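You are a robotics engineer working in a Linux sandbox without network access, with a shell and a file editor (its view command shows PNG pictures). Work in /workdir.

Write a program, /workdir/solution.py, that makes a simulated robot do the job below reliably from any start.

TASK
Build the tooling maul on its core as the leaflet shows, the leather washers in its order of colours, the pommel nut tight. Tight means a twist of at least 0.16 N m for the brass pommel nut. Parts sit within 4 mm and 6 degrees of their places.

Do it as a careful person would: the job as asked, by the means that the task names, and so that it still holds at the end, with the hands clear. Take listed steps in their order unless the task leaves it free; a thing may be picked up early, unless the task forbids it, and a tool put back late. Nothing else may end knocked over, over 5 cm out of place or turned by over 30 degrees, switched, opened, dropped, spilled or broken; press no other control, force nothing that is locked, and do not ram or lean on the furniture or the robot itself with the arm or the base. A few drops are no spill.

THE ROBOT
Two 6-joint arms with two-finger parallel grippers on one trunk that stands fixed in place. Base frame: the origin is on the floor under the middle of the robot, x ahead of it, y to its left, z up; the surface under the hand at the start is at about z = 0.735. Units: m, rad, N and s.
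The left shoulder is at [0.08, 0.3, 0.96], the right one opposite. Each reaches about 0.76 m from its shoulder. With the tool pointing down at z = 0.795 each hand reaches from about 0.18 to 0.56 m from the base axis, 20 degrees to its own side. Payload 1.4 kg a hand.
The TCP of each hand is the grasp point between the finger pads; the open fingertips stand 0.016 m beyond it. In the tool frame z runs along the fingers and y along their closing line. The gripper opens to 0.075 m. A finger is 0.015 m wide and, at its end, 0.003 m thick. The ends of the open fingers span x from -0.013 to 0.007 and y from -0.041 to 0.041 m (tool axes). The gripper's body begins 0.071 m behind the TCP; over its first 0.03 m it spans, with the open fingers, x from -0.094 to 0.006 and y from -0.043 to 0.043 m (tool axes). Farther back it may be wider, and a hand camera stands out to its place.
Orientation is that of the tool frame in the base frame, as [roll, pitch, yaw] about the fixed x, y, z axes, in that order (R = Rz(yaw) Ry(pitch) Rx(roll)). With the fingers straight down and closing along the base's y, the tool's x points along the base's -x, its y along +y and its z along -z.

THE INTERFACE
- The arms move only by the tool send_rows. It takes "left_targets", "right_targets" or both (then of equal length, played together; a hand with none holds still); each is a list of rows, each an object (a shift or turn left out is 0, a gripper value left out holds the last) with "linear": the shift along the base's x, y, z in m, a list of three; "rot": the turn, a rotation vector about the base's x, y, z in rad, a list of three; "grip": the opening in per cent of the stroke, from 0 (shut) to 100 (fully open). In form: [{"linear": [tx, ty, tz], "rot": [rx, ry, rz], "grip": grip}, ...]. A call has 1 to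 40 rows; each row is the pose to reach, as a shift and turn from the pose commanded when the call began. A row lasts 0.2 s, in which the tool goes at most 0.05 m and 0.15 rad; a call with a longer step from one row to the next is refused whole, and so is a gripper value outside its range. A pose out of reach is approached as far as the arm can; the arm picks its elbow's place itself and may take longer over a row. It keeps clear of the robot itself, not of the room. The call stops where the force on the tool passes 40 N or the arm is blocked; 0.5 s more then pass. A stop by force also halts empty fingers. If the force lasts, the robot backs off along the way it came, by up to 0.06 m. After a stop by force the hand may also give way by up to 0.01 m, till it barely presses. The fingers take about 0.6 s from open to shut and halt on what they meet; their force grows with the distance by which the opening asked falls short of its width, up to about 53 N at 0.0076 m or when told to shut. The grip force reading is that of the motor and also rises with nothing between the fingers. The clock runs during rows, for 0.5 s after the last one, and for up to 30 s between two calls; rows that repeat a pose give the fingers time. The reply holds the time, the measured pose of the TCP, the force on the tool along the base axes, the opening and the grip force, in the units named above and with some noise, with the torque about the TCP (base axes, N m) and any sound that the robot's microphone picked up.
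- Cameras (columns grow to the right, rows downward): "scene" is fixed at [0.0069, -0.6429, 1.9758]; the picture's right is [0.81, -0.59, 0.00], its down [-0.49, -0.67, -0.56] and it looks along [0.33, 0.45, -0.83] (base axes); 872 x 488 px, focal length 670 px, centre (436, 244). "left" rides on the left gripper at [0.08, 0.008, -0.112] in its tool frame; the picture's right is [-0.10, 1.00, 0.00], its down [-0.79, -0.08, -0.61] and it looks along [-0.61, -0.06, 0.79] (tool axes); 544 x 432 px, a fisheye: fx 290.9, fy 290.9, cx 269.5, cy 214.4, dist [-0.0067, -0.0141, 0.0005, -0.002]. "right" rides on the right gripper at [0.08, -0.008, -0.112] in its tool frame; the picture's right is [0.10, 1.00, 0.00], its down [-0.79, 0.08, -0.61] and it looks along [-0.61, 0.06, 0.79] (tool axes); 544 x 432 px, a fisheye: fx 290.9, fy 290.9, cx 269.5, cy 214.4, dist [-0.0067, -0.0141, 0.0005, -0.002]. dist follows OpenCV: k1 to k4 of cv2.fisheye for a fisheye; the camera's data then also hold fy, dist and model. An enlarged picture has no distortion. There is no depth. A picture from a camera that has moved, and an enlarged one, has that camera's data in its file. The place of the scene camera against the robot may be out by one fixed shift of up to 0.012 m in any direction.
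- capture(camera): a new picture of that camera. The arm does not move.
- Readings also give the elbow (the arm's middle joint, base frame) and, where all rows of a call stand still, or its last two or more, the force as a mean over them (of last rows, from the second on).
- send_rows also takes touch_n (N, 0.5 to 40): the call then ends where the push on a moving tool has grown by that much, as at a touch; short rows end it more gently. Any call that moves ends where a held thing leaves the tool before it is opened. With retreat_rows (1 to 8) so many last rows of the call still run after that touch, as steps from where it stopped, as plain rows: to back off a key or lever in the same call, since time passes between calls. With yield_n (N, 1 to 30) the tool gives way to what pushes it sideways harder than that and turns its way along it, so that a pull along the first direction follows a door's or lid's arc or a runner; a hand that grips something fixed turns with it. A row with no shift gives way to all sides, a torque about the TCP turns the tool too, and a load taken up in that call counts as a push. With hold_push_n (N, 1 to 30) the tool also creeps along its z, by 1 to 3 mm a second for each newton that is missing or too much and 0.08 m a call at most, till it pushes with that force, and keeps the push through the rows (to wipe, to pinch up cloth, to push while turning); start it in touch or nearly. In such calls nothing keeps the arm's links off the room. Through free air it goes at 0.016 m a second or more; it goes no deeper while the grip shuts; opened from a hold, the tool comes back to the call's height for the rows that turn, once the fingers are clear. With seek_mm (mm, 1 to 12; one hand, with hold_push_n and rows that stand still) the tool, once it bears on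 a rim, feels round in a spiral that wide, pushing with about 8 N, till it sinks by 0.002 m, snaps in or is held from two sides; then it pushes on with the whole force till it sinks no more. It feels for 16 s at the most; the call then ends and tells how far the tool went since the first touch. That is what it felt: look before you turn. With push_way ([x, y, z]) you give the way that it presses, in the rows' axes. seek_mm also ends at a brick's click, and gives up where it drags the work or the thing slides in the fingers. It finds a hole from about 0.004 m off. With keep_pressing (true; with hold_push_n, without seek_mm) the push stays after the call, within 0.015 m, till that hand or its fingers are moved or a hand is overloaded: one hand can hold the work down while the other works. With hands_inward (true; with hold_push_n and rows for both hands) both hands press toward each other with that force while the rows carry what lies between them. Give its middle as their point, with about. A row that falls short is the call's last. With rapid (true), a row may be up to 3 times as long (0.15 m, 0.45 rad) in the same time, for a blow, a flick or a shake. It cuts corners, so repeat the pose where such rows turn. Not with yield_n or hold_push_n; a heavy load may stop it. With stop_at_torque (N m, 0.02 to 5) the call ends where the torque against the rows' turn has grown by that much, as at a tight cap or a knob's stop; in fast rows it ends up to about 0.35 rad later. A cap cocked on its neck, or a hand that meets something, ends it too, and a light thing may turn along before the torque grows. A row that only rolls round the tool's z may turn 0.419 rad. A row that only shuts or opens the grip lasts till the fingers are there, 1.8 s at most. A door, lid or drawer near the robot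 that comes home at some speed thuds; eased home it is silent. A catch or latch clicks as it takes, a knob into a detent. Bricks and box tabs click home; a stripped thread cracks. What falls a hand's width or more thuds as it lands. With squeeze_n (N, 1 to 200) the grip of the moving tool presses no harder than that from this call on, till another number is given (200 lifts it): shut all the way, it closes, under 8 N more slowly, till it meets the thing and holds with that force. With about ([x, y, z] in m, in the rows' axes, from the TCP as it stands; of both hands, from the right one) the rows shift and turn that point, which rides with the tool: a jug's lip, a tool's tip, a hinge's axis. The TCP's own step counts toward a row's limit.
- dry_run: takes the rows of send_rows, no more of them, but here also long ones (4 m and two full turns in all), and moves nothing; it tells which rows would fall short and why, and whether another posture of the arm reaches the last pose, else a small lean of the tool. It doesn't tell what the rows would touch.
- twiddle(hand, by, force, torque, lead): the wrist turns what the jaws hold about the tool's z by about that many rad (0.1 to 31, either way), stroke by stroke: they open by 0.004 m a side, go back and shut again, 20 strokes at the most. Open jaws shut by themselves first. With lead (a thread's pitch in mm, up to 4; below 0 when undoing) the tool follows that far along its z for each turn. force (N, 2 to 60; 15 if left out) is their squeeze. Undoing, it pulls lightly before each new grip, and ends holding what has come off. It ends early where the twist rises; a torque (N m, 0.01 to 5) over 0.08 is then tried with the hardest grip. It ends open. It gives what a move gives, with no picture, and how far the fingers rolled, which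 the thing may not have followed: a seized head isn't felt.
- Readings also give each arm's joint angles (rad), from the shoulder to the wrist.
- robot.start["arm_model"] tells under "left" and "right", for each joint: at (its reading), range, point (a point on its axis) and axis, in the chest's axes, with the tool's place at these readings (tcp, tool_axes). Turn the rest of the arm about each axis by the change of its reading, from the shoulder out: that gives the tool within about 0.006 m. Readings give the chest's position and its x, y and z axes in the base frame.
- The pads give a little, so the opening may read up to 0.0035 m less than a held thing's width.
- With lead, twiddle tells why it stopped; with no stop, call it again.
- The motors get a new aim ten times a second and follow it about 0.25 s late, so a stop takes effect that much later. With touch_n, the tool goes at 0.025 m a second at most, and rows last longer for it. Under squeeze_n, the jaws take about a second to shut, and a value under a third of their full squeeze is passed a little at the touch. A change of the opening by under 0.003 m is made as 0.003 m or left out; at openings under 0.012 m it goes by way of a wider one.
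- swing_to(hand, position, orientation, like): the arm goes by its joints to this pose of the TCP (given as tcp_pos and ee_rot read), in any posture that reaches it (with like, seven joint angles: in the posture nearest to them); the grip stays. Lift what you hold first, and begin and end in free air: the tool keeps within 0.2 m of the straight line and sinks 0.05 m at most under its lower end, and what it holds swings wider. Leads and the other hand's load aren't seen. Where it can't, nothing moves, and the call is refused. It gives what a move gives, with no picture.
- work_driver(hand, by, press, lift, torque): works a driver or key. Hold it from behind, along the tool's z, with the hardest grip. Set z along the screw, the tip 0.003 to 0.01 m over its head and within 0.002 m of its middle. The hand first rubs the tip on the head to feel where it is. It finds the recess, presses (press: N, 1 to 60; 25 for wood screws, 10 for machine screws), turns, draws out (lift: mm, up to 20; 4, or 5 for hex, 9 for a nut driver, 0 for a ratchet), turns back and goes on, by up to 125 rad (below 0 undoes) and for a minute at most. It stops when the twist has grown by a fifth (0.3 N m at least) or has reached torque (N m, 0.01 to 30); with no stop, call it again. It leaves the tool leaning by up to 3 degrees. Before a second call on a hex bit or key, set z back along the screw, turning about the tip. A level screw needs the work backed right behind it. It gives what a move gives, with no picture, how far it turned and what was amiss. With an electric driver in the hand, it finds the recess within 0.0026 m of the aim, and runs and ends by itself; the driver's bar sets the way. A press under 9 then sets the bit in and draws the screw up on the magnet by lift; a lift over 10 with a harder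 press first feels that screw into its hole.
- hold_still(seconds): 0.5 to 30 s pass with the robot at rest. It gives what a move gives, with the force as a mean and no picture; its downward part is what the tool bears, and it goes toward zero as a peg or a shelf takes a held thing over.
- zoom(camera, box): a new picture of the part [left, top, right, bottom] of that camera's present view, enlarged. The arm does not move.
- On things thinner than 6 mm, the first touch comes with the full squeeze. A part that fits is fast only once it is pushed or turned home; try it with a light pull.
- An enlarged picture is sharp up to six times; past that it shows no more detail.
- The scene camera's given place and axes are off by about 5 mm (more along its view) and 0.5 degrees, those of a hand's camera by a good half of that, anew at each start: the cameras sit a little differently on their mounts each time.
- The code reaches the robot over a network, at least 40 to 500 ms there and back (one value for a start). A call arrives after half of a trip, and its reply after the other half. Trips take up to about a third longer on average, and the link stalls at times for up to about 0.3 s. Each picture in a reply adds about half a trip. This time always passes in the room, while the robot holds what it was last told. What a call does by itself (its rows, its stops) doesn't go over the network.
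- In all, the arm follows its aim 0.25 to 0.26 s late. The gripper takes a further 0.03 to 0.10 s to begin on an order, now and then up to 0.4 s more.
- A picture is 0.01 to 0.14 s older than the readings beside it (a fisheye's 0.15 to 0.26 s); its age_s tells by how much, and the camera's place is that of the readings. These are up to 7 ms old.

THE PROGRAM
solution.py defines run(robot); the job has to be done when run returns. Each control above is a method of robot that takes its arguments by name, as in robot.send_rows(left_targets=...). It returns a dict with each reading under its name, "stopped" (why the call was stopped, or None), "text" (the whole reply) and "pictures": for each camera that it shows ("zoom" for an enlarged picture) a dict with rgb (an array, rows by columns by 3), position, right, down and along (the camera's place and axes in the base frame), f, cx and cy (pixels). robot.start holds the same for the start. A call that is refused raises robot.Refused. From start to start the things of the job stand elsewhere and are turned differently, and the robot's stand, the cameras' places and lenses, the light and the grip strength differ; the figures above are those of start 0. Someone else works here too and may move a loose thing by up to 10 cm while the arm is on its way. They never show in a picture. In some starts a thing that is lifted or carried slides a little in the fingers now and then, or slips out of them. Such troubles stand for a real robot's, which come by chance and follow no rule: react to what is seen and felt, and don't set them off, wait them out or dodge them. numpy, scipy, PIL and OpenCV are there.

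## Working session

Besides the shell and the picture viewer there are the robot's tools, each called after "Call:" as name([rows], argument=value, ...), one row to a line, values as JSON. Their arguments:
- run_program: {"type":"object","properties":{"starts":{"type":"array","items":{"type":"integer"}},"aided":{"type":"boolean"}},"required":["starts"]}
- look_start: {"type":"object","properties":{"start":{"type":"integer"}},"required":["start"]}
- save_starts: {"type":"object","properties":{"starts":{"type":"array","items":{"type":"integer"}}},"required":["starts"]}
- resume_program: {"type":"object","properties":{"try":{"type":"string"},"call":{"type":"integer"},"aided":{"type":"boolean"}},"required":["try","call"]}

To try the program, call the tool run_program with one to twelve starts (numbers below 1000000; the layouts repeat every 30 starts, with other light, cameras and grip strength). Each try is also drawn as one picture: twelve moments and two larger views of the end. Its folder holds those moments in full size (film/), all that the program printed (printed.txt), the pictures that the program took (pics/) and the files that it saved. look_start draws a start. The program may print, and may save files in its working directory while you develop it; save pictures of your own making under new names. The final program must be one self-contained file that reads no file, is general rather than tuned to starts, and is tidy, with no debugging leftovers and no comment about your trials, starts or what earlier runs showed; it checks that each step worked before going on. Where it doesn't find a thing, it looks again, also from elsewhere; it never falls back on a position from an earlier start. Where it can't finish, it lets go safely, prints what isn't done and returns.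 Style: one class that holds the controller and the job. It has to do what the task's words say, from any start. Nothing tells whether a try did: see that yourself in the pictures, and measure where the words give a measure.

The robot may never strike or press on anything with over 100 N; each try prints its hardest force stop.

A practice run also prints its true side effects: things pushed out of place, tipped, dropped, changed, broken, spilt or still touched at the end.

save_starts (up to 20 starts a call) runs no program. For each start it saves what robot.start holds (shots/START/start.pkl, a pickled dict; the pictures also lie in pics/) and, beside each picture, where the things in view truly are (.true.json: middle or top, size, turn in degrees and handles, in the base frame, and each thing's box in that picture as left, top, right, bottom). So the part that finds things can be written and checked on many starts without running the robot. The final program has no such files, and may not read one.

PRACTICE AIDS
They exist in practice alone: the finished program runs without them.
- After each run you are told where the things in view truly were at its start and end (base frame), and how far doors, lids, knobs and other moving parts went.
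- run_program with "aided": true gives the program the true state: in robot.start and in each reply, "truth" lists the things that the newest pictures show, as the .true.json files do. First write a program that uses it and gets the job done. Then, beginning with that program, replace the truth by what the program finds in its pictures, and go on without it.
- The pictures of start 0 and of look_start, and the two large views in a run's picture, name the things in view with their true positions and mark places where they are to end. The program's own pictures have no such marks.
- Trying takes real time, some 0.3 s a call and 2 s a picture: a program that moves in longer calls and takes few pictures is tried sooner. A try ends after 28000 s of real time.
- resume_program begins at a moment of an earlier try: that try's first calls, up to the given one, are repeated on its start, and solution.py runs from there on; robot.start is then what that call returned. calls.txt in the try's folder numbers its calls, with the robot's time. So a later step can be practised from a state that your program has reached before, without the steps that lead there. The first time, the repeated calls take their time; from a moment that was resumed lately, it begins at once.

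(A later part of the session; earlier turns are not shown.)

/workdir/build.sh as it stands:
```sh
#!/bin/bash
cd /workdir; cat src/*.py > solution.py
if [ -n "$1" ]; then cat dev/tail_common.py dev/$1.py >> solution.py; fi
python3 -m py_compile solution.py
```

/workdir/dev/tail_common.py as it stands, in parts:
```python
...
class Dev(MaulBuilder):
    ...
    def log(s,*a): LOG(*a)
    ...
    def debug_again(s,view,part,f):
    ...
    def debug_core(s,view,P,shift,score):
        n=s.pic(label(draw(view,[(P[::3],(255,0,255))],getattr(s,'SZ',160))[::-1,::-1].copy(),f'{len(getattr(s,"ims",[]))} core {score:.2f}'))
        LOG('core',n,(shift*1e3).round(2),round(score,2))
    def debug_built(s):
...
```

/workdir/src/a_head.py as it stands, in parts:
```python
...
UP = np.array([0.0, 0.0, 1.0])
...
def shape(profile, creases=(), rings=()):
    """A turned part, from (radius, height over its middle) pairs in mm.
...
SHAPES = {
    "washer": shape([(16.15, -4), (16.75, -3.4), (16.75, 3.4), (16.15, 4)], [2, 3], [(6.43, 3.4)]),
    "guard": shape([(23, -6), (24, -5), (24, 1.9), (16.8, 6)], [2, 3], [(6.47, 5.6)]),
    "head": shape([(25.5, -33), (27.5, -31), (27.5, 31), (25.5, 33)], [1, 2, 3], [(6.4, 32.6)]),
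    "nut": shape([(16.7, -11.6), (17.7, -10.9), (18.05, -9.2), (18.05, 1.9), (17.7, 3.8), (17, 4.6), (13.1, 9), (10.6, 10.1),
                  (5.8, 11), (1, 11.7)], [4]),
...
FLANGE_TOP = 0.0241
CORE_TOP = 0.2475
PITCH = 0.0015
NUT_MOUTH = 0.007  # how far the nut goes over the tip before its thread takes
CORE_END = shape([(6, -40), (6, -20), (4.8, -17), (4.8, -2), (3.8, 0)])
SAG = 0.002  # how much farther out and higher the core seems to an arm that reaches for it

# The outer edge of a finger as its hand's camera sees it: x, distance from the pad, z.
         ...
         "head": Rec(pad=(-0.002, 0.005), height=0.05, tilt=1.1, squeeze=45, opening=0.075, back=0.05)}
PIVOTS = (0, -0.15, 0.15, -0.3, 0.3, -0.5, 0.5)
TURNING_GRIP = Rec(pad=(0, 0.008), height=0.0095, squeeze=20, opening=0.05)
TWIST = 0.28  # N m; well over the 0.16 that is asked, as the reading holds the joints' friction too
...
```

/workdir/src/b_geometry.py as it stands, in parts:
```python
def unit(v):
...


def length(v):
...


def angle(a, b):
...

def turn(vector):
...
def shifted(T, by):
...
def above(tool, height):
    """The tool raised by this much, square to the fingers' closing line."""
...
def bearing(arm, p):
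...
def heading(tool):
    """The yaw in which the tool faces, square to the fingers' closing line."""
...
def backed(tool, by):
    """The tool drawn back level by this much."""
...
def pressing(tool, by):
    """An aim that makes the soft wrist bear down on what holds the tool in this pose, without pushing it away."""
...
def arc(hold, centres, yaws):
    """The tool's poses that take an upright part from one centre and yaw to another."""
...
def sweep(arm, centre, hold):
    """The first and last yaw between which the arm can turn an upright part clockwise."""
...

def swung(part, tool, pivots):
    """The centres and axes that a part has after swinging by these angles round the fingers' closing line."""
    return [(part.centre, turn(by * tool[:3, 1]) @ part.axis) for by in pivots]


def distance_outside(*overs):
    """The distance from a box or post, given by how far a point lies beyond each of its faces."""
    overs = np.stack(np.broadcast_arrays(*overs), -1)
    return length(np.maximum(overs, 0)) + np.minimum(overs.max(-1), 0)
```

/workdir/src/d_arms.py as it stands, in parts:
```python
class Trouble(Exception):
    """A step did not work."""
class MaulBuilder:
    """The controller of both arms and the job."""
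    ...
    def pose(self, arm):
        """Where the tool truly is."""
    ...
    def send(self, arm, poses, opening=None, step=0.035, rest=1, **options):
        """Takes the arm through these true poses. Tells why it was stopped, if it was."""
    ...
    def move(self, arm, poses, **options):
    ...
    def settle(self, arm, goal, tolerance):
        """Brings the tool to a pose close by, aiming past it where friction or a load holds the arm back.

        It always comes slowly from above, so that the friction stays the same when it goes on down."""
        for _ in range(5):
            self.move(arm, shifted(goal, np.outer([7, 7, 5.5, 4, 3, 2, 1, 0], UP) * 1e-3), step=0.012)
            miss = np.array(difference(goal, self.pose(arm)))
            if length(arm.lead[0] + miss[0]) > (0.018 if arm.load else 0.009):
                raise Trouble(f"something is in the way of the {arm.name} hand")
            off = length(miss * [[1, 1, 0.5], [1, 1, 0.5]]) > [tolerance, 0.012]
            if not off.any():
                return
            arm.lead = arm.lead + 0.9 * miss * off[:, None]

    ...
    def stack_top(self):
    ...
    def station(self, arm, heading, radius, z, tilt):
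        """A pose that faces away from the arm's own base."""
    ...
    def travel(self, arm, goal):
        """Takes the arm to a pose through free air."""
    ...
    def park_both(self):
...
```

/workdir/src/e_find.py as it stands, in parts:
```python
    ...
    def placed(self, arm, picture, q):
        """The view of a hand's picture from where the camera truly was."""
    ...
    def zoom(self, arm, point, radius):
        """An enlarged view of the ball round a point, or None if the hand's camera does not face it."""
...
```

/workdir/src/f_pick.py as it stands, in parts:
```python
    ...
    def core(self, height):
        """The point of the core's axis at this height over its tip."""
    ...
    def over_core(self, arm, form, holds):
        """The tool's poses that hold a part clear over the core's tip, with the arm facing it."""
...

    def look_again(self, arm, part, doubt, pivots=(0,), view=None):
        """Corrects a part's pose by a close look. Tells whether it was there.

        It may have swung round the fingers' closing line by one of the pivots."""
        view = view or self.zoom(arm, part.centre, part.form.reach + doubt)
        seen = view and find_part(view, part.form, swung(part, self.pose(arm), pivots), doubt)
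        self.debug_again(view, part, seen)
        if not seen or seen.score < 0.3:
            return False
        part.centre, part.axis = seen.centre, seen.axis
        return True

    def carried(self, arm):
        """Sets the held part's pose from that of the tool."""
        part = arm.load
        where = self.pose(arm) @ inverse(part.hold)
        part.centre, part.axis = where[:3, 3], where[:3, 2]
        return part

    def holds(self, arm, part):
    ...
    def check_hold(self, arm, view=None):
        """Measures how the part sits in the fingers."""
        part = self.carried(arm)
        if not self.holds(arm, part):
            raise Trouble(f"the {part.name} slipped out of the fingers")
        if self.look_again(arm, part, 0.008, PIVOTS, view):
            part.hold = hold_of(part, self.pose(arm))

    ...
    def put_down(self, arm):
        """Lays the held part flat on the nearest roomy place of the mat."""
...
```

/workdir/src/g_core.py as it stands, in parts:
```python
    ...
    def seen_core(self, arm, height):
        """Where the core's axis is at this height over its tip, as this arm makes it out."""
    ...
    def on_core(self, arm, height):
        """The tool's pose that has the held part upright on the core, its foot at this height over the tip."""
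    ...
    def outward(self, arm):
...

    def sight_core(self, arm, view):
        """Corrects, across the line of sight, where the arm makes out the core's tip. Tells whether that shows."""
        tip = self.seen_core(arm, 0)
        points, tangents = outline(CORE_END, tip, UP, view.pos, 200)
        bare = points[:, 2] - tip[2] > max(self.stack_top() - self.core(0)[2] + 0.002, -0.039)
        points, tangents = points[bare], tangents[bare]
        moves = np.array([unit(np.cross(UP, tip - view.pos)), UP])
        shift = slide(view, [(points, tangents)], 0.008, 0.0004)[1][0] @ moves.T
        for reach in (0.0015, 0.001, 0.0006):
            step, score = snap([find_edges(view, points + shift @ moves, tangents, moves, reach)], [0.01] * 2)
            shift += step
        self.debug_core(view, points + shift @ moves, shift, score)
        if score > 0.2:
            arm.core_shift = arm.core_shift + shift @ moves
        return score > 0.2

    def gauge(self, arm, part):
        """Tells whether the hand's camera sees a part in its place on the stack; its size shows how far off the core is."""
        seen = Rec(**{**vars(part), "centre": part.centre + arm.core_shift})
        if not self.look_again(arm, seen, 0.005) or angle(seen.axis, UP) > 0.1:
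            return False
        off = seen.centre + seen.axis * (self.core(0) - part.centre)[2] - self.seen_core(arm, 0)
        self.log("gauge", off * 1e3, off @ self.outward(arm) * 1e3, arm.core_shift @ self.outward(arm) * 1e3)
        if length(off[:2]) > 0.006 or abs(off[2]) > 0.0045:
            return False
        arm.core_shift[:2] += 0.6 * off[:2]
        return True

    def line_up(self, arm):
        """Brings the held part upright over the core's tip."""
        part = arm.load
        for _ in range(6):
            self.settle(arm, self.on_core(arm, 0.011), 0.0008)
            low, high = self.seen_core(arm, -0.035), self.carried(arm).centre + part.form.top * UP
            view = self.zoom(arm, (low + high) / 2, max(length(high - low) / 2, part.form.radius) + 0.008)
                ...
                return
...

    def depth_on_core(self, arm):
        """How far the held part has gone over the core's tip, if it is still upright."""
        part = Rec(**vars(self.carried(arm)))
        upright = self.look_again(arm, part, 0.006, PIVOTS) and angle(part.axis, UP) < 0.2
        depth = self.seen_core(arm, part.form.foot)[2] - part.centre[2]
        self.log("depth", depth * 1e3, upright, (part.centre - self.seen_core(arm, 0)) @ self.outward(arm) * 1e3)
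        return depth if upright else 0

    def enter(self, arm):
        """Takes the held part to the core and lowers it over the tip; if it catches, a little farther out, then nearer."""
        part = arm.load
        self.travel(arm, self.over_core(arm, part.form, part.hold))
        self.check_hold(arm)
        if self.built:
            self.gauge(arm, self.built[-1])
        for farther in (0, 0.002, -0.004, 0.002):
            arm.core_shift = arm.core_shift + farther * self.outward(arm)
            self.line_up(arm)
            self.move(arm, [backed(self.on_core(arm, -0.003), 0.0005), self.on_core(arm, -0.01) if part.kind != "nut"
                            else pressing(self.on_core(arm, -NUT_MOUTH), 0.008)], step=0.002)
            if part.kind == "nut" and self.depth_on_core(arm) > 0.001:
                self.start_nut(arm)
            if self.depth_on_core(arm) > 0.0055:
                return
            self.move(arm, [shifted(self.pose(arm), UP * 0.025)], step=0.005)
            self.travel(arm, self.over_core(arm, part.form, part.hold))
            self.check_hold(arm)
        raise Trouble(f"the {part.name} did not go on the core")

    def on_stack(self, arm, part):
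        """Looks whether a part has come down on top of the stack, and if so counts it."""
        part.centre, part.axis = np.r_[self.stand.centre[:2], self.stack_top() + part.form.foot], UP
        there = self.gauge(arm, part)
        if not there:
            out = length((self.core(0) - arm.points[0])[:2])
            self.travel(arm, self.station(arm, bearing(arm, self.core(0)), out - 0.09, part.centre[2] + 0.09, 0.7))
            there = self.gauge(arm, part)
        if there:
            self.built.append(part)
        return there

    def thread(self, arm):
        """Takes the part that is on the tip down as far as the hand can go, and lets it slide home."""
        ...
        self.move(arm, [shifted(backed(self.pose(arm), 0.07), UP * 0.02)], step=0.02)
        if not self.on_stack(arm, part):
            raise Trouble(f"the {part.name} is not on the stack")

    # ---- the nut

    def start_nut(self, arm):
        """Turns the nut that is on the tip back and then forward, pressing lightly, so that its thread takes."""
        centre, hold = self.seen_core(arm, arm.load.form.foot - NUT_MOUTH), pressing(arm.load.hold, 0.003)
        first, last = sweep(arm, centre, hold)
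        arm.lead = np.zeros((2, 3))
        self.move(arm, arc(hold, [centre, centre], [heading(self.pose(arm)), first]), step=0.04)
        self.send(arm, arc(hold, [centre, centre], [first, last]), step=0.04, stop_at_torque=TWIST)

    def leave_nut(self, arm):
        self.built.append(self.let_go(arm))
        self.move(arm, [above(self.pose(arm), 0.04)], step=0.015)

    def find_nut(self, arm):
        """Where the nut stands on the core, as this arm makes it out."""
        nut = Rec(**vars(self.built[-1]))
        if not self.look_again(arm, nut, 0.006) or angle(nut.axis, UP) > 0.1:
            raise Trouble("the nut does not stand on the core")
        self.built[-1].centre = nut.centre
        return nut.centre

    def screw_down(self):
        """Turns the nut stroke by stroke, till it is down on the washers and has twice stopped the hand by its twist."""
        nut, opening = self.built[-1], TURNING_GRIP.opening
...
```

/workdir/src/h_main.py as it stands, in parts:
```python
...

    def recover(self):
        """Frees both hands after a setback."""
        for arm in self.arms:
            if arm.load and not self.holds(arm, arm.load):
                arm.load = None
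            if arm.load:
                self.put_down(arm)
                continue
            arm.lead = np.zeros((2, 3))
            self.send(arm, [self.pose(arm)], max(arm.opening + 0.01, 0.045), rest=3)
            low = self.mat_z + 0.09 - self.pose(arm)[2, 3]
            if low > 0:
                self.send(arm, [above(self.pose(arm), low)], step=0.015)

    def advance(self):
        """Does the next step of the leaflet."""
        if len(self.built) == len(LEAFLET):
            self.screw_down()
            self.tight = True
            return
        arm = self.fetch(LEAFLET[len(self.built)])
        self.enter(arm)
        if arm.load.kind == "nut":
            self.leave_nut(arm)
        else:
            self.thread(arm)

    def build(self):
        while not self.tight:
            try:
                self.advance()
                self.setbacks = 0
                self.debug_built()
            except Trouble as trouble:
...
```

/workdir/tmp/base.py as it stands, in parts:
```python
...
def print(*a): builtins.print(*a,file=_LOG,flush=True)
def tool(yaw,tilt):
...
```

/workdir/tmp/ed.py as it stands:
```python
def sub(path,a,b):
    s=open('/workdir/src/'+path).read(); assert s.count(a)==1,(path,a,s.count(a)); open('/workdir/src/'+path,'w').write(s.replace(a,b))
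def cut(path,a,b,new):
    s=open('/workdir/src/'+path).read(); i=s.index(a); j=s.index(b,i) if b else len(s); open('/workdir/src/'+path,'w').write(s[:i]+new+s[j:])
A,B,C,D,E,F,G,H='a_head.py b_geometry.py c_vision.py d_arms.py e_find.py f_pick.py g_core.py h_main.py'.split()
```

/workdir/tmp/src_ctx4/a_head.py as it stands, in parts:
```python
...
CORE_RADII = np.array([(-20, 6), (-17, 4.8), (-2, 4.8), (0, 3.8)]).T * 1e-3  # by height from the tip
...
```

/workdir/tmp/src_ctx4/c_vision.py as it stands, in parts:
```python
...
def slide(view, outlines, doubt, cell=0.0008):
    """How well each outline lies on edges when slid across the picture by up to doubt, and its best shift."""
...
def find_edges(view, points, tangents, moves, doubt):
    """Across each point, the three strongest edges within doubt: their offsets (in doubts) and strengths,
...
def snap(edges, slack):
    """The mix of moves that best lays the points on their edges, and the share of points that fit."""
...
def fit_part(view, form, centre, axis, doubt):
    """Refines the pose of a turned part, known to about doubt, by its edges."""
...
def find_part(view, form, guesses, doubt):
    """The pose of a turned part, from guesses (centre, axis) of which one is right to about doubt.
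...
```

```bash
cd /workdir/runs; awk '/BUILT 18 /{f=1} f{print}' 032_start31/log.txt | tail -n +40 | head -16 | cut -c1-200; grep -A12 "^depth 5.[03]" 032_start3[47]/log.txt | cut -d- -f2- | grep -v again | cut -c1-170 | head -14; python3 -c "
import cv2,numpy as np
im=cv2.imread('032_start31/ids3.jpg'); print(im.shape); a=im[192*3:192*5]
b=cv2.imread('032_start36/ids0.jpg')[:192*2]
cv2.imwrite('/workdir/tmp/v.jpg',np.vstack([a,b]))"
```

```text
  send 855 r [0.5537 0.003  1.0089] err [3.  0.3 4.7] [ 0.3  0.3 -1.5] F [-6.3  0.   0.6] M [-0.03, -0.14, -0.47] w 0.0346 t 1411.4 
  send 856 r [0.5483 0.0098 1.0083] err [3.  0.5 4.1] [ 0.5 -1.3  0.1] F [-5.2 -5.6  0.2] M [0.03, -0.01, 0.06] w 0.0346 t 1414.7 
again 223 nut [0.5519 0.0095 1.0001] d [-1.2 -0.3  0.7] 1.1 tilt 1.0 0.62
depth 4.3131 True -0.0234
  send 858 r [0.5396 0.0109 1.0138] err [ -9.3   0.8 -18.9] [-0.   4.4  0.9] F [  3.7   1.9 -10.1] M [0.18, -0.08, -0.01] w 0.0346 t 1417.5 
  send 859 r [ 0.5356 -0.0011  1.0135] err [-10.4  -6.7 -18.7] [-2.3  4.1 -0.4] F [ 8.1  5.3 -3.2] M [-0.13, 0.2, -0.05] w 0.0346 t 1420.7 
again 224 nut [0.5381 0.0011 1.0036] d [-0.6 -0.3 -0.7] 7.7 tilt 3.0 0.49
  send 861 r [0.5424 0.0028 1.0138] err [ -9.7  -5.5 -11.2] [-1.8  3.2 -0.3] F [ 6.   4.3 -2.4] M [-0.09, 0.17, -0.02] w 0.0342 t 1424.5 
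  send 862 r [0.5465 0.0046 1.0151] err [-14.4  -8.6 -20.1] [-2.7  5.3 -0.2] F [ 9.3  6.  -2.2] M [-0.09, 0.2, -0.03] w 0.0342 t 1427.3 
TROUBLE something is in the way of the right hand
  send 863 l [0.3339 0.3606 0.9343] err [0.1 2.4 1.7] [ 0.1 -0.2  0.2] F [ 1.6  0.  -0.4] M [0.03, -0.02, 0.07] w 0.0574 t 1428.9 
PUT DOWN [ 0.4663 -0.0732  0.7553]
  send 864 r [ 0.4535 -0.0546  1.0549] err [0. 0. 0.] [0. 0. 0.] F [-0.6 -0.4  0.1] M [0.0, 0.03, -0.03] w 0.0 t 1432.1 stopped in row 6 (right hand): the held thing left the tool; the commanded pose 
Traceback (most recent call last):
  File "solution.py", line 1272, in build
    self.advance()
0.084
  send 797 l [0.4959 0.0023 1.0059] err [ 1.7 -1.2  3.5] [-0.1 -0.6 -1.2] F [-3.   7.1 -0.2] M [-0.17, 0.09, -0.38] w 0.0351 t 1128.0 
  send 798 l [0.5028 0.0126 1.0053] err [ 1.1 -2.   2.9] [-1.1 -0.5  0.2] F [-7.2  1.1 -3.4] M [-0.12, -0.05, 0.05] w 0.0351 t 1132.1 
depth 6.1269 True -0.8435
  send 800 l [0.5024 0.0125 1.0044] err [-0.4 -0.1 -0.9] [-0.1 -0.  -0.1] F [-3.3  1.1 -2.3] M [0.01, 0.0, -0.03] w 0.0501 t 1134.0 
  send 801 l [0.5021 0.0123 1.0454] err [-0.1  0.1  1.2] [-0.1 -0.4 -0.3] F [-1.3  0.3 -0.6] M [-0.03, -0.03, -0.04] w 0.0501 t 1135.5 
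BUILT 19 call 801 cpu 92
SCREW left [ 26.4603 -98.5397] 65.0
  send 802 l [0.333  0.3563 0.9301] err [-1.5  0.6  0.1] [-0.2  0.4 -0.4] F [3.2 0.7 0.6] M [-0.02, 0.02, -0.06] w 0.0501 t 1141.0 
  send 803 l [0.333  0.3563 0.93  ] err [-1.5  0.6 -0. ] [-0.2  0.4 -0.5] F [3.9 0.7 1.2] M [-0.02, 0.03, -0.02] w 0.0501 t 1141.9 
  send 804 l [0.5029 0.0151 1.0279] err [-1.   1.4 -1.6] [0.3 0.  0.4] F [-8.4  1.5 -2.6] M [0.06, -0.05, 0.07] w 0.0501 t 1147.8 
(960, 1920, 3)
```

View /workdir/tmp/v.jpg

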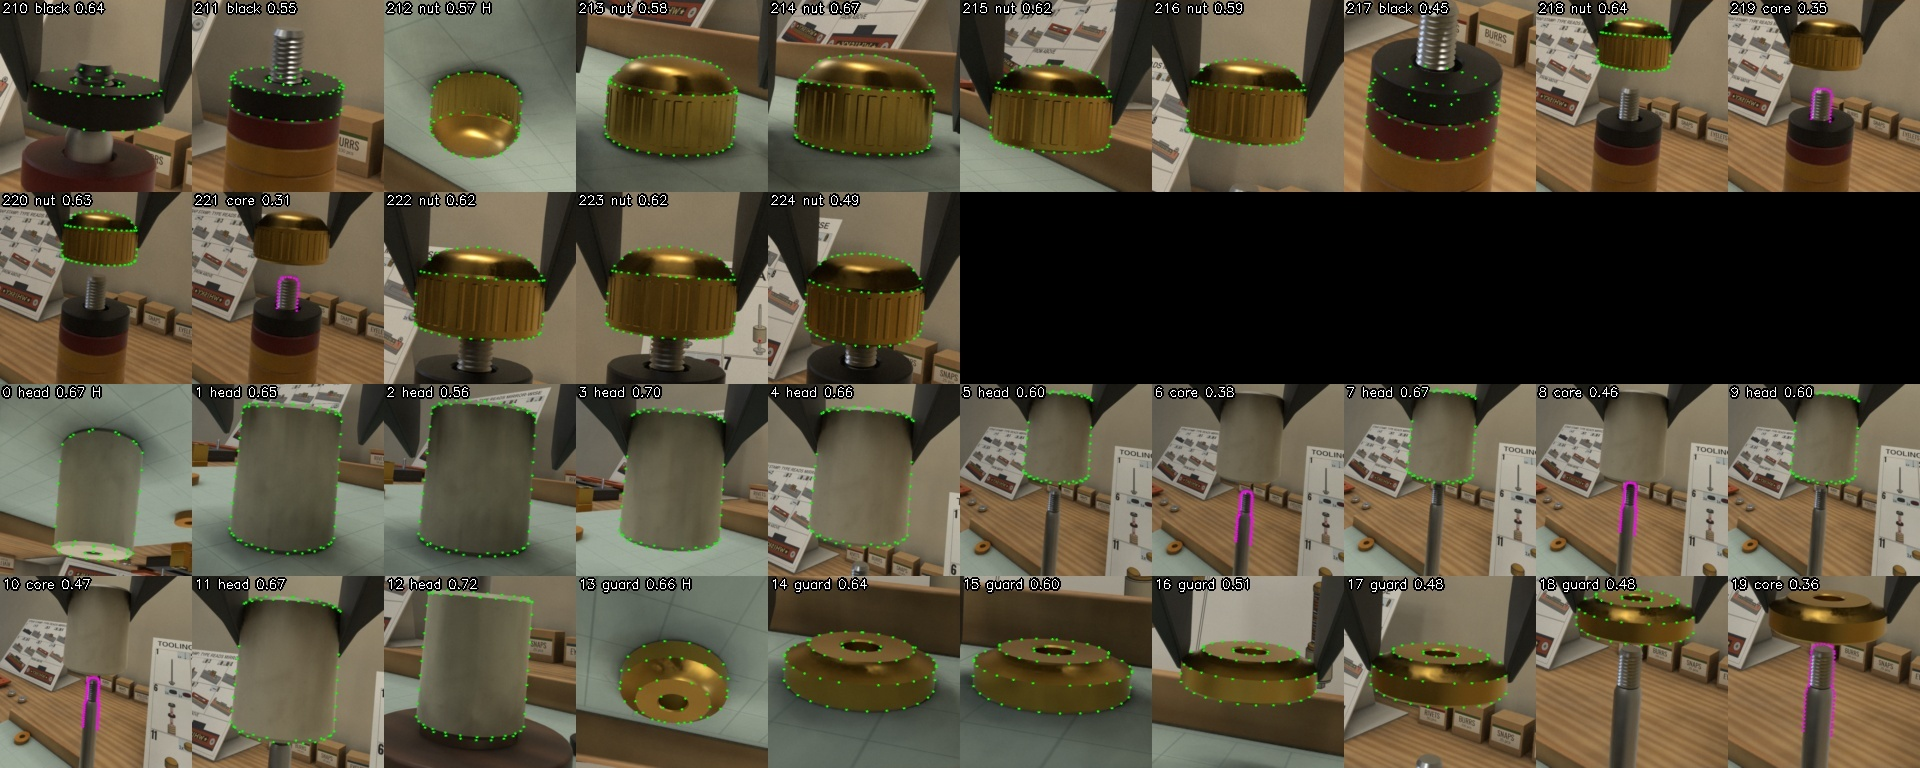

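```bash
cd /workdir
grep -h -o '"name": "steel maul core"[^}]*}' shots/0/pics/*.true.json | head -2; python3 - <<'E'
import json,glob
for f in glob.glob('/workdir/shots/0/pics/*.true.json')[:3]:
    for t in json.load(open(f))['things']:
        if 'core' in str(t) or 'board' in str(t): print(t)
E
cat runs/032_start36/pics/$(ls runs/032_start36/pics | grep zoom.json | tail -1); cat >> dev/lib.py <<'E'
def load(p):
    b=MaulBuilder.__new__(MaulBuilder); b.__dict__.update(pickle.load(open('/workdir/runs/'+p+'.pkl','rb'))); return b
def zooms(run,b):
    """yields (file, arm, rec, make_view) for each saved zoom"""
    recs=pickle.load(open(f'/workdir/runs/{run}/recs.pkl','rb')); own=[b.arms[r['arm']=='right'] for r in recs]
    cams=np.array([(r['read']@a.mount)[:3,3] for r,a in zip(recs,own)])
    for f in sorted(glob.glob(f'/workdir/runs/{run}/pics/*_zoom.json'),key=lambda f:int(os.path.basename(f).split('_')[0])):
        j=json.load(open(f)); i=length(cams-j['position']).argmin()
        def make(f=f,j=j,i=i):
            v=b.placed(own[i],{**j,'rgb':cv2.imread(f[:-4]+'png')[:,:,::-1]},recs[i]['q']); return v
        yield f,own[i],recs[i],make
E
```

```text
{"position": [0.3369, -0.1631, 0.9955], "right": [-0.6172, 0.7693, -0.1653], "down": [-0.0181, 0.1961, 0.9804], "along": [0.7866, 0.6081, -0.1071], "f": 2029.4, "cx": 293.9, "cy": 719.9, "age_s": 0.23}
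```

```bash
cd /workdir; cat > tmp/stk.py <<'E'
exec(open('/workdir/dev/lib.py').read())
import re
for run in ('032_start31','032_start34','032_start36','032_start37'):
    b=load(run+'/state0'); Z=list(zooms(run,b))
    calls={int(l.split()[1]):int(l.split()[3]) for l in open(f'runs/{run}/log.txt') if l.startswith('BUILT')}
    out=[]
    for n,c in calls.items():
        if n<3 or n>18 or (run.endswith('36') and n>10): continue
        z=[z for z in Z if z[2]['call']==c-1]
        if not z: continue
        v=z[0][3](); s=load(f'{run}/state{n}'); home=s.built[-1].centre+[0,0,.0033]+.0005*s.outward(z[0][1]); r=[]
        for k in (0,-1,1):
            g=home+UP*.008*k; f=find_part(v,SHAPES['washer'],[(g,UP)],.003); f2=fit_part(v,SHAPES['washer'],g,UP,.003)
            r.append(f'{(f.centre-g)[2]*1e3:.0f}:{f.score:.2f}/{(f2.centre-g)[2]*1e3:.0f}:{f2.score:.2f}')
        out.append(s.built[-1].name[:3]+' '+'  '.join(r))
    print(run); 
    for i in range(0,len(out),2): print('   |   '.join(out[i:i+2]))
E
python3 tmp/stk.py
```

```text
032_start31
bla -1:0.12/-3:0.12  4:0.25/1:0.13  2:0.11/-1:0.10   |   bur 2:0.51/-1:0.16  3:0.34/0:0.16  2:0.19/-4:0.11
tan -1:0.56/-1:0.56  -1:0.28/-1:0.27  2:0.16/3:0.13   |   tan -1:0.58/-1:0.58  -1:0.31/-1:0.31  -2:0.16/2:0.14
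tan 2:0.42/1:0.22  3:0.39/-0:0.27  0:0.21/-0:0.12   |   bur 2:0.50/-0:0.18  1:0.28/-0:0.22  1:0.22/1:0.22
bla -1:0.57/-1:0.57  -1:0.39/1:0.26  -5:0.18/-2:0.12   |   tan -1:0.58/-1:0.58  2:0.30/1:0.18  -4:0.22/-1:0.13
tan -1:0.57/-1:0.57  -2:0.32/1:0.20  -8:0.24/-1:0.15   |   bla 1:0.45/0:0.29  1:0.24/0:0.22  -1:0.17/-1:0.16
bur 1:0.53/1:0.53  1:0.36/-1:0.27  -0:0.19/-0:0.19   |   tan -2:0.60/-2:0.59  -1:0.34/3:0.16  -4:0.20/-0:0.08
tan -2:0.63/-2:0.63  -1:0.20/1:0.19  -3:0.19/-1:0.07   |   tan 1:0.55/1:0.55  3:0.24/0:0.24  0:0.20/-1:0.19
bur 1:0.48/1:0.27  1:0.25/-0:0.25  -0:0.20/0:0.12   |   bla 0:0.55/1:0.27  1:0.24/1:0.36  -2:0.23/-1:0.17
032_start34
bla 0:0.49/0:0.49  2:0.21/-1:0.18  -0:0.13/0:0.13   |   bur -1:0.52/-1:0.52  -1:0.34/-1:0.34  0:0.16/-0:0.09
tan 0:0.51/0:0.51  1:0.26/0:0.26  -1:0.16/-2:0.16   |   tan 0:0.46/0:0.46  1:0.34/1:0.33  -1:0.17/0:0.19
tan 1:0.56/1:0.56  1:0.20/0:0.25  -1:0.18/0:0.18   |   bla -1:0.53/-1:0.53  -2:0.32/-0:0.25  -2:0.15/2:0.14
tan 0:0.55/0:0.54  1:0.24/0:0.30  -3:0.19/-1:0.21   |   tan -0:0.55/-0:0.55  2:0.26/-0:0.37  -1:0.18/2:0.15
bla -2:0.52/-2:0.52  0:0.26/0:0.26  -0:0.21/-1:0.11   |   bur -2:0.52/0:0.35  -2:0.38/0:0.24  -3:0.17/-1:0.07
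tan -2:0.57/-2:0.57  -2:0.38/0:0.25  -3:0.20/-1:0.08   |   tan -2:0.53/-2:0.52  -1:0.40/0:0.30  -2:0.13/1:0.07
tan -1:0.52/-1:0.52  -1:0.26/-1:0.23  -0:0.19/2:0.15   |   bur -2:0.54/-1:0.14  -0:0.26/-1:0.22  -2:0.14/1:0.08
bla -1:0.57/2:0.28  -1:0.29/2:0.21  -2:0.21/-0:0.19
032_start36
bla -0:0.50/-0:0.49  1:0.19/2:0.18  -1:0.18/3:0.10   |   bur -0:0.47/-0:0.47  -1:0.36/1:0.29  1:0.20/0:0.09
tan -0:0.58/-0:0.58  1:0.30/-0:0.29  0:0.11/-0:0.14   |   tan 0:0.61/0:0.61  1:0.27/3:0.27  -3:0.19/-1:0.20
tan -1:0.46/-1:0.46  -1:0.27/-0:0.25  0:0.22/1:0.12   |   bur -1:0.53/-1:0.53  -1:0.26/-0:0.22  -1:0.18/1:0.14
bla -1:0.50/-1:0.50  -2:0.25/1:0.17  -0:0.23/-1:0.13   |   tan -1:0.50/-1:0.50  -1:0.32/-1:0.23  -1:0.24/2:0.15
032_start37
bla -2:0.60/-2:0.60  -1:0.23/1:0.19  -3:0.11/0:0.08   |   bur 0:0.59/0:0.59  -0:0.36/-1:0.35  -0:0.15/0:0.19
tan -2:0.59/-2:0.58  -3:0.32/-1:0.29  -3:0.20/1:0.07   |   tan -0:0.63/-0:0.63  0:0.39/0:0.37  -1:0.14/-2:0.14
tan -0:0.59/-0:0.59  1:0.23/-0:0.39  1:0.22/1:0.17   |   bur -2:0.57/-1:0.13  -3:0.40/1:0.22  -2:0.21/0:0.15
bla -3:0.59/-3:0.59  -1:0.35/-0:0.33  -3:0.18/2:0.06   |   tan -1:0.64/-1:0.63  -0:0.35/-1:0.32  -2:0.20/0:0.14
tan -1:0.60/-1:0.60  -1:0.35/-1:0.31  -2:0.14/-0:0.16   |   bla -1:0.65/-1:0.65  -1:0.25/0:0.25  -3:0.21/-3:0.15
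bur -4:0.59/-2:0.16  -1:0.26/-2:0.20  -5:0.15/-2:0.06   |   tan -3:0.57/-2:0.16  -2:0.25/-1:0.23  -2:0.08/-2:0.06
tan -1:0.61/-1:0.61  -1:0.31/-1:0.28  -2:0.22/1:0.14   |   tan -1:0.67/-1:0.67  -1:0.35/-1:0.32  -4:0.19/0:0.13
bur -1:0.77/-1:0.61  -0:0.46/-0:0.57  -0:0.19/-0:0.18   |   bla -2:0.61/-2:0.61  -1:0.32/-1:0.24  -2:0.27/-1:0.22
```

```bash
cd /workdir; python3 - <<'E'
exec(open('/workdir/tmp/ed.py').read())
sub(A,"CORE_TOP = 0.2475","CORE_TOP = 0.2455")
sub(A,"NUT_MOUTH = 0.007","NUT_MOUTH = 0.005")
sub(A,'''CORE_END = shape([(6, -40), (6, -20), (4.8, -17), (4.8, -2), (3.8, 0)])
SAG = 0.002  # how much farther out and higher the core seems to an arm that reaches for it
''','''CORE_RADII = np.array([(-19, 6), (-16, 4.8), (-2, 4.8), (0, 3.8)]).T * 1e-3  # by height from the tip
SAG = 0.0027  # how much farther out and higher the core seems to an arm that reaches for it
''')
cut(F,"    def look_again","    def carried",'''    def look_again(self, arm, part, doubt, others=(), view=None):
        """Corrects a part's pose by a close look, trying other guesses (centre, axis) too. Tells whether it was there."""
        view = view or self.zoom(arm, part.centre, part.form.reach + doubt)
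        seen = view and find_part(view, part.form, [(part.centre, part.axis), *others], doubt)
        self.debug_again(view, part, seen)
        if not seen or seen.score < 0.3:
            return False
        part.centre, part.axis, part.score = seen.centre, seen.axis, seen.score
        return True

''')
sub(F,"0.008, PIVOTS, view):","0.008, swung(part, self.pose(arm)), view):")
sub(A,"PIVOTS = (0, -0.15, 0.15, -0.3, 0.3, -0.5, 0.5)\n","")
cut(B,"def swung","def distance_outside",'''def swung(part, tool):
    """The centres and axes that a held part may have after swinging round the fingers' closing line."""
    return [(part.centre, turn(by * tool[:3, 1]) @ part.axis) for by in (-0.15, 0.15, -0.3, 0.3, -0.5, 0.5)]


''')
sub(D,"miss * [[1, 1, 0.5], [1, 1, 0.5]]","miss * [[1, 1, 0.3], [1, 1, 0.5]]")
cut(G,"    def sight_core","    def line_up",'''    def sight_core(self, arm, view):
        """Corrects how far to the side the arm makes out the core's end. Tells whether that shows."""
        heights = np.linspace(max(self.stack_top() - self.core(0)[2] + 0.003, -0.038), -0.002, 32)[:, None]
        axis, side = self.seen_core(arm, 0) + heights * UP, unit(np.cross(UP, self.core(0) - view.pos))
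        radii = np.interp(heights, *CORE_RADII)
        points, tangents = np.vstack([axis - radii * side, axis + radii * side]), np.tile(UP, (64, 1))
        shift = slide(view, [(points, tangents)], 0.006, 0.0004)[1][0] @ side
        for reach in (0.001, 0.0006):
            step, score = snap([find_edges(view, points + shift * side, tangents, [side], reach)], [0.01])
            shift += step[0]
        self.debug_core(view, points + shift * side, shift, score)
        if score > 0.17:
            arm.core_shift = arm.core_shift + shift * side
        return score > 0.17

    def gauge(self, arm, part):
        """How far off the arm makes out the core's tip, by a part on top of the stack; None if that is not seen there."""
        seen = Rec(**{**vars(part), "centre": part.centre + arm.core_shift})
        others = [(seen.centre + by * UP, UP) for by in (-0.004, 0.004)]
        if not self.look_again(arm, seen, 0.005, others) or seen.score < 0.4 or angle(seen.axis, UP) > 0.1:
            return None
        off = seen.centre + seen.axis * (self.core(0) - part.centre)[2] - self.seen_core(arm, 0)
        self.log("gauge", off * 1e3, off @ self.outward(arm) * 1e3, arm.core_shift @ self.outward(arm) * 1e3)
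        return off if length(off[:2]) < 0.008 and abs(off[2]) < (0.0045 if part.kind == "washer" else 0.007) else None

''')
cut(G,"    def depth_on_core","    def thread",'''    def depth_on_core(self, arm):
        """How far the held part has gone over the core's tip, less how far the tip has pushed it aside."""
        part = Rec(**vars(self.carried(arm)))
        upright = self.look_again(arm, part, 0.006, swung(part, self.pose(arm))) and angle(part.axis, UP) < 0.2
        off = self.seen_core(arm, part.form.foot) - part.centre
        self.log("depth", off[2] * 1e3, upright, -off @ self.outward(arm) * 1e3)
        return off[2] - max(length(off[:2]) - 0.0015, 0) if upright else -1

    def lower_on_tip(self, arm):
        """Lowers the part that is lined up. Tells whether it went over the tip."""
        self.move(arm, [backed(self.on_core(arm, -0.002), 0.0005), self.on_core(arm, -0.0095)], step=0.002)
        return self.depth_on_core(arm) > 0.004

    def enter(self, arm):
        """Takes the held part to the core and puts it over the tip; if it catches, a little farther out, then nearer."""
        part = arm.load
        self.travel(arm, self.over_core(arm, part.form, part.hold))
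        self.check_hold(arm)
        off = self.gauge(arm, self.built[-1]) if self.built else None
        if off is not None:
            arm.core_shift = arm.core_shift + 0.6 * off
        for farther in (0, 0.002, -0.004, 0.002):
            arm.core_shift = arm.core_shift + farther * self.outward(arm)
            self.line_up(arm)
            if self.start_nut(arm) if part.kind == "nut" else self.lower_on_tip(arm):
                return
            self.move(arm, [shifted(self.pose(arm), UP * 0.025)], step=0.005)
            self.travel(arm, self.over_core(arm, part.form, part.hold))
            self.check_hold(arm)
        raise Trouble(f"the {part.name} did not go on the core")

    def on_stack(self, arm, part):
        """Whether a part has come down on top of the stack; if in doubt, the hand looks again from elsewhere."""
        part.centre, part.axis = np.r_[self.stand.centre[:2], self.stack_top() + part.form.foot], UP
        off = self.gauge(arm, part)
        if off is None:
            out = length((self.core(0) - arm.points[0])[:2])
            self.travel(arm, self.station(arm, bearing(arm, self.core(0)), out - 0.09, part.centre[2] + 0.08, 0.7))
            off = self.gauge(arm, part)
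        if off is not None and part.kind != "head":
            arm.core_shift = arm.core_shift + 0.6 * off * UP
        return off is not None

''')
sub(G,'''        if not self.on_stack(arm, part):
            raise Trouble(f"the {part.name} is not on the stack")
''','''        if not self.on_stack(arm, part):
            self.log("NOTE not seen on stack")
            if not self.built or self.gauge(arm, self.built[-1]) is not None:
                raise Trouble(f"the {part.name} is not on the stack")
        self.built.append(part)
''')
cut(G,"    def start_nut","    def leave_nut",'''    def start_nut(self, arm):
        """Presses the nut that is lined up lightly on the tip, and turns it back, then forward. Tells whether it is on."""
        self.move(arm, [backed(self.on_core(arm, -0.001), 0.0005), pressing(self.on_core(arm, -NUT_MOUTH), 0.008)], step=0.002)
        if self.depth_on_core(arm) < 0:
            return False
        centre, hold = self.seen_core(arm, arm.load.form.foot - NUT_MOUTH), pressing(arm.load.hold, 0.003)
        first, last = sweep(arm, centre, hold)
        arm.lead = np.zeros((2, 3))
        self.move(arm, arc(hold, [centre, centre], [heading(self.pose(arm)), first]), step=0.04)
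        self.send(arm, arc(hold, [centre, centre], [first, last]), step=0.04, stop_at_torque=TWIST)
        return self.depth_on_core(arm) > 0.0025 or self.withstands_pull(arm)

    def withstands_pull(self, arm):
        """Whether the held part stays where it is under a light pull upward."""
        before = self.pose(arm)
        self.move(arm, [pressing(before, -0.016)], step=0.004)
        rise = self.pose(arm)[2, 3] - before[2, 3]
        self.log("NOTE pull", rise)
        self.move(arm, [before], step=0.004)
        return rise < 0.004

''')
cut(H,"    def recover","    def advance",'''    def recover(self):
        """Frees both hands after a setback. A part that is on the core, or has fallen on it, stays there."""
        for arm in self.arms:
            part = arm.load and self.carried(arm)
            off = part and part.centre - self.seen_core(arm, part.form.foot)
            if part and self.holds(arm, part):
                if length(off[:2]) > 0.012 or off[2] > -0.004:
                    self.put_down(arm)
                else:
                    self.leave_on_core(arm)
                continue
            arm.load, arm.lead = None, np.zeros((2, 3))
            self.send(arm, [self.pose(arm)], max(arm.opening + 0.01, 0.045), rest=3)
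            low = self.mat_z + 0.09 - self.pose(arm)[2, 3]
            if low > 0:
                self.send(arm, [above(self.pose(arm), low)], step=0.015)
            if part and length(off[:2]) < 0.04 and self.landed(arm, part):
                self.built.append(part)

    def landed(self, arm, part):
        """Whether a part that fell near the core has gone on it."""
        if part.kind != "nut":
            return self.on_stack(arm, part)
        part.centre, part.axis = self.seen_core(arm, part.form.foot - NUT_MOUTH), UP
        return self.look_again(arm, part, 0.005) and part.score > 0.42 and angle(part.axis, UP) < 0.1

    def leave_on_core(self, arm):
        if arm.load.kind == "nut":
            self.leave_nut(arm)
        else:
            self.thread(arm)

''')
cut(H,"        if arm.load.kind == \"nut\":\n            self.leave_nut(arm)\n        else:\n            self.thread(arm)\n\n    def build","",'''        self.leave_on_core(arm)

    def build(self):
        while not self.tight:
            try:
                if self.setbacks:
                    self.recover()
                self.advance()
                self.setbacks = 0
                self.debug_built()
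            except Trouble as trouble:
                self.log("TROUBLE", trouble)
                self.setbacks += 1
                if self.setbacks > 7:
                    raise
        self.park_both()
''')
E
sed -i "s/LOG('core',n,(shift\*1e3).round(2)/LOG('core',n,np.round(shift*1e3,2)/" dev/tail_common.py; grep -n PIVOTS src/*; ./build.sh t_all; cat src/h_main.py | sed -n 28,60p
```

```text
    def leave_on_core(self, arm):
        if arm.load.kind == "nut":
            self.leave_nut(arm)
        else:
            self.thread(arm)

    def advance(self):
        """Does the next step of the leaflet."""
        if len(self.built) == len(LEAFLET):
            self.screw_down()
            self.tight = True
            return
        arm = self.fetch(LEAFLET[len(self.built)])
        self.enter(arm)
        self.leave_on_core(arm)

    def build(self):
        while not self.tight:
            try:
                if self.setbacks:
                    self.recover()
                self.advance()
                self.setbacks = 0
                self.debug_built()
            except Trouble as trouble:
                self.log("TROUBLE", trouble)
                self.setbacks += 1
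                if self.setbacks > 7:
                    raise
        self.park_both()
```

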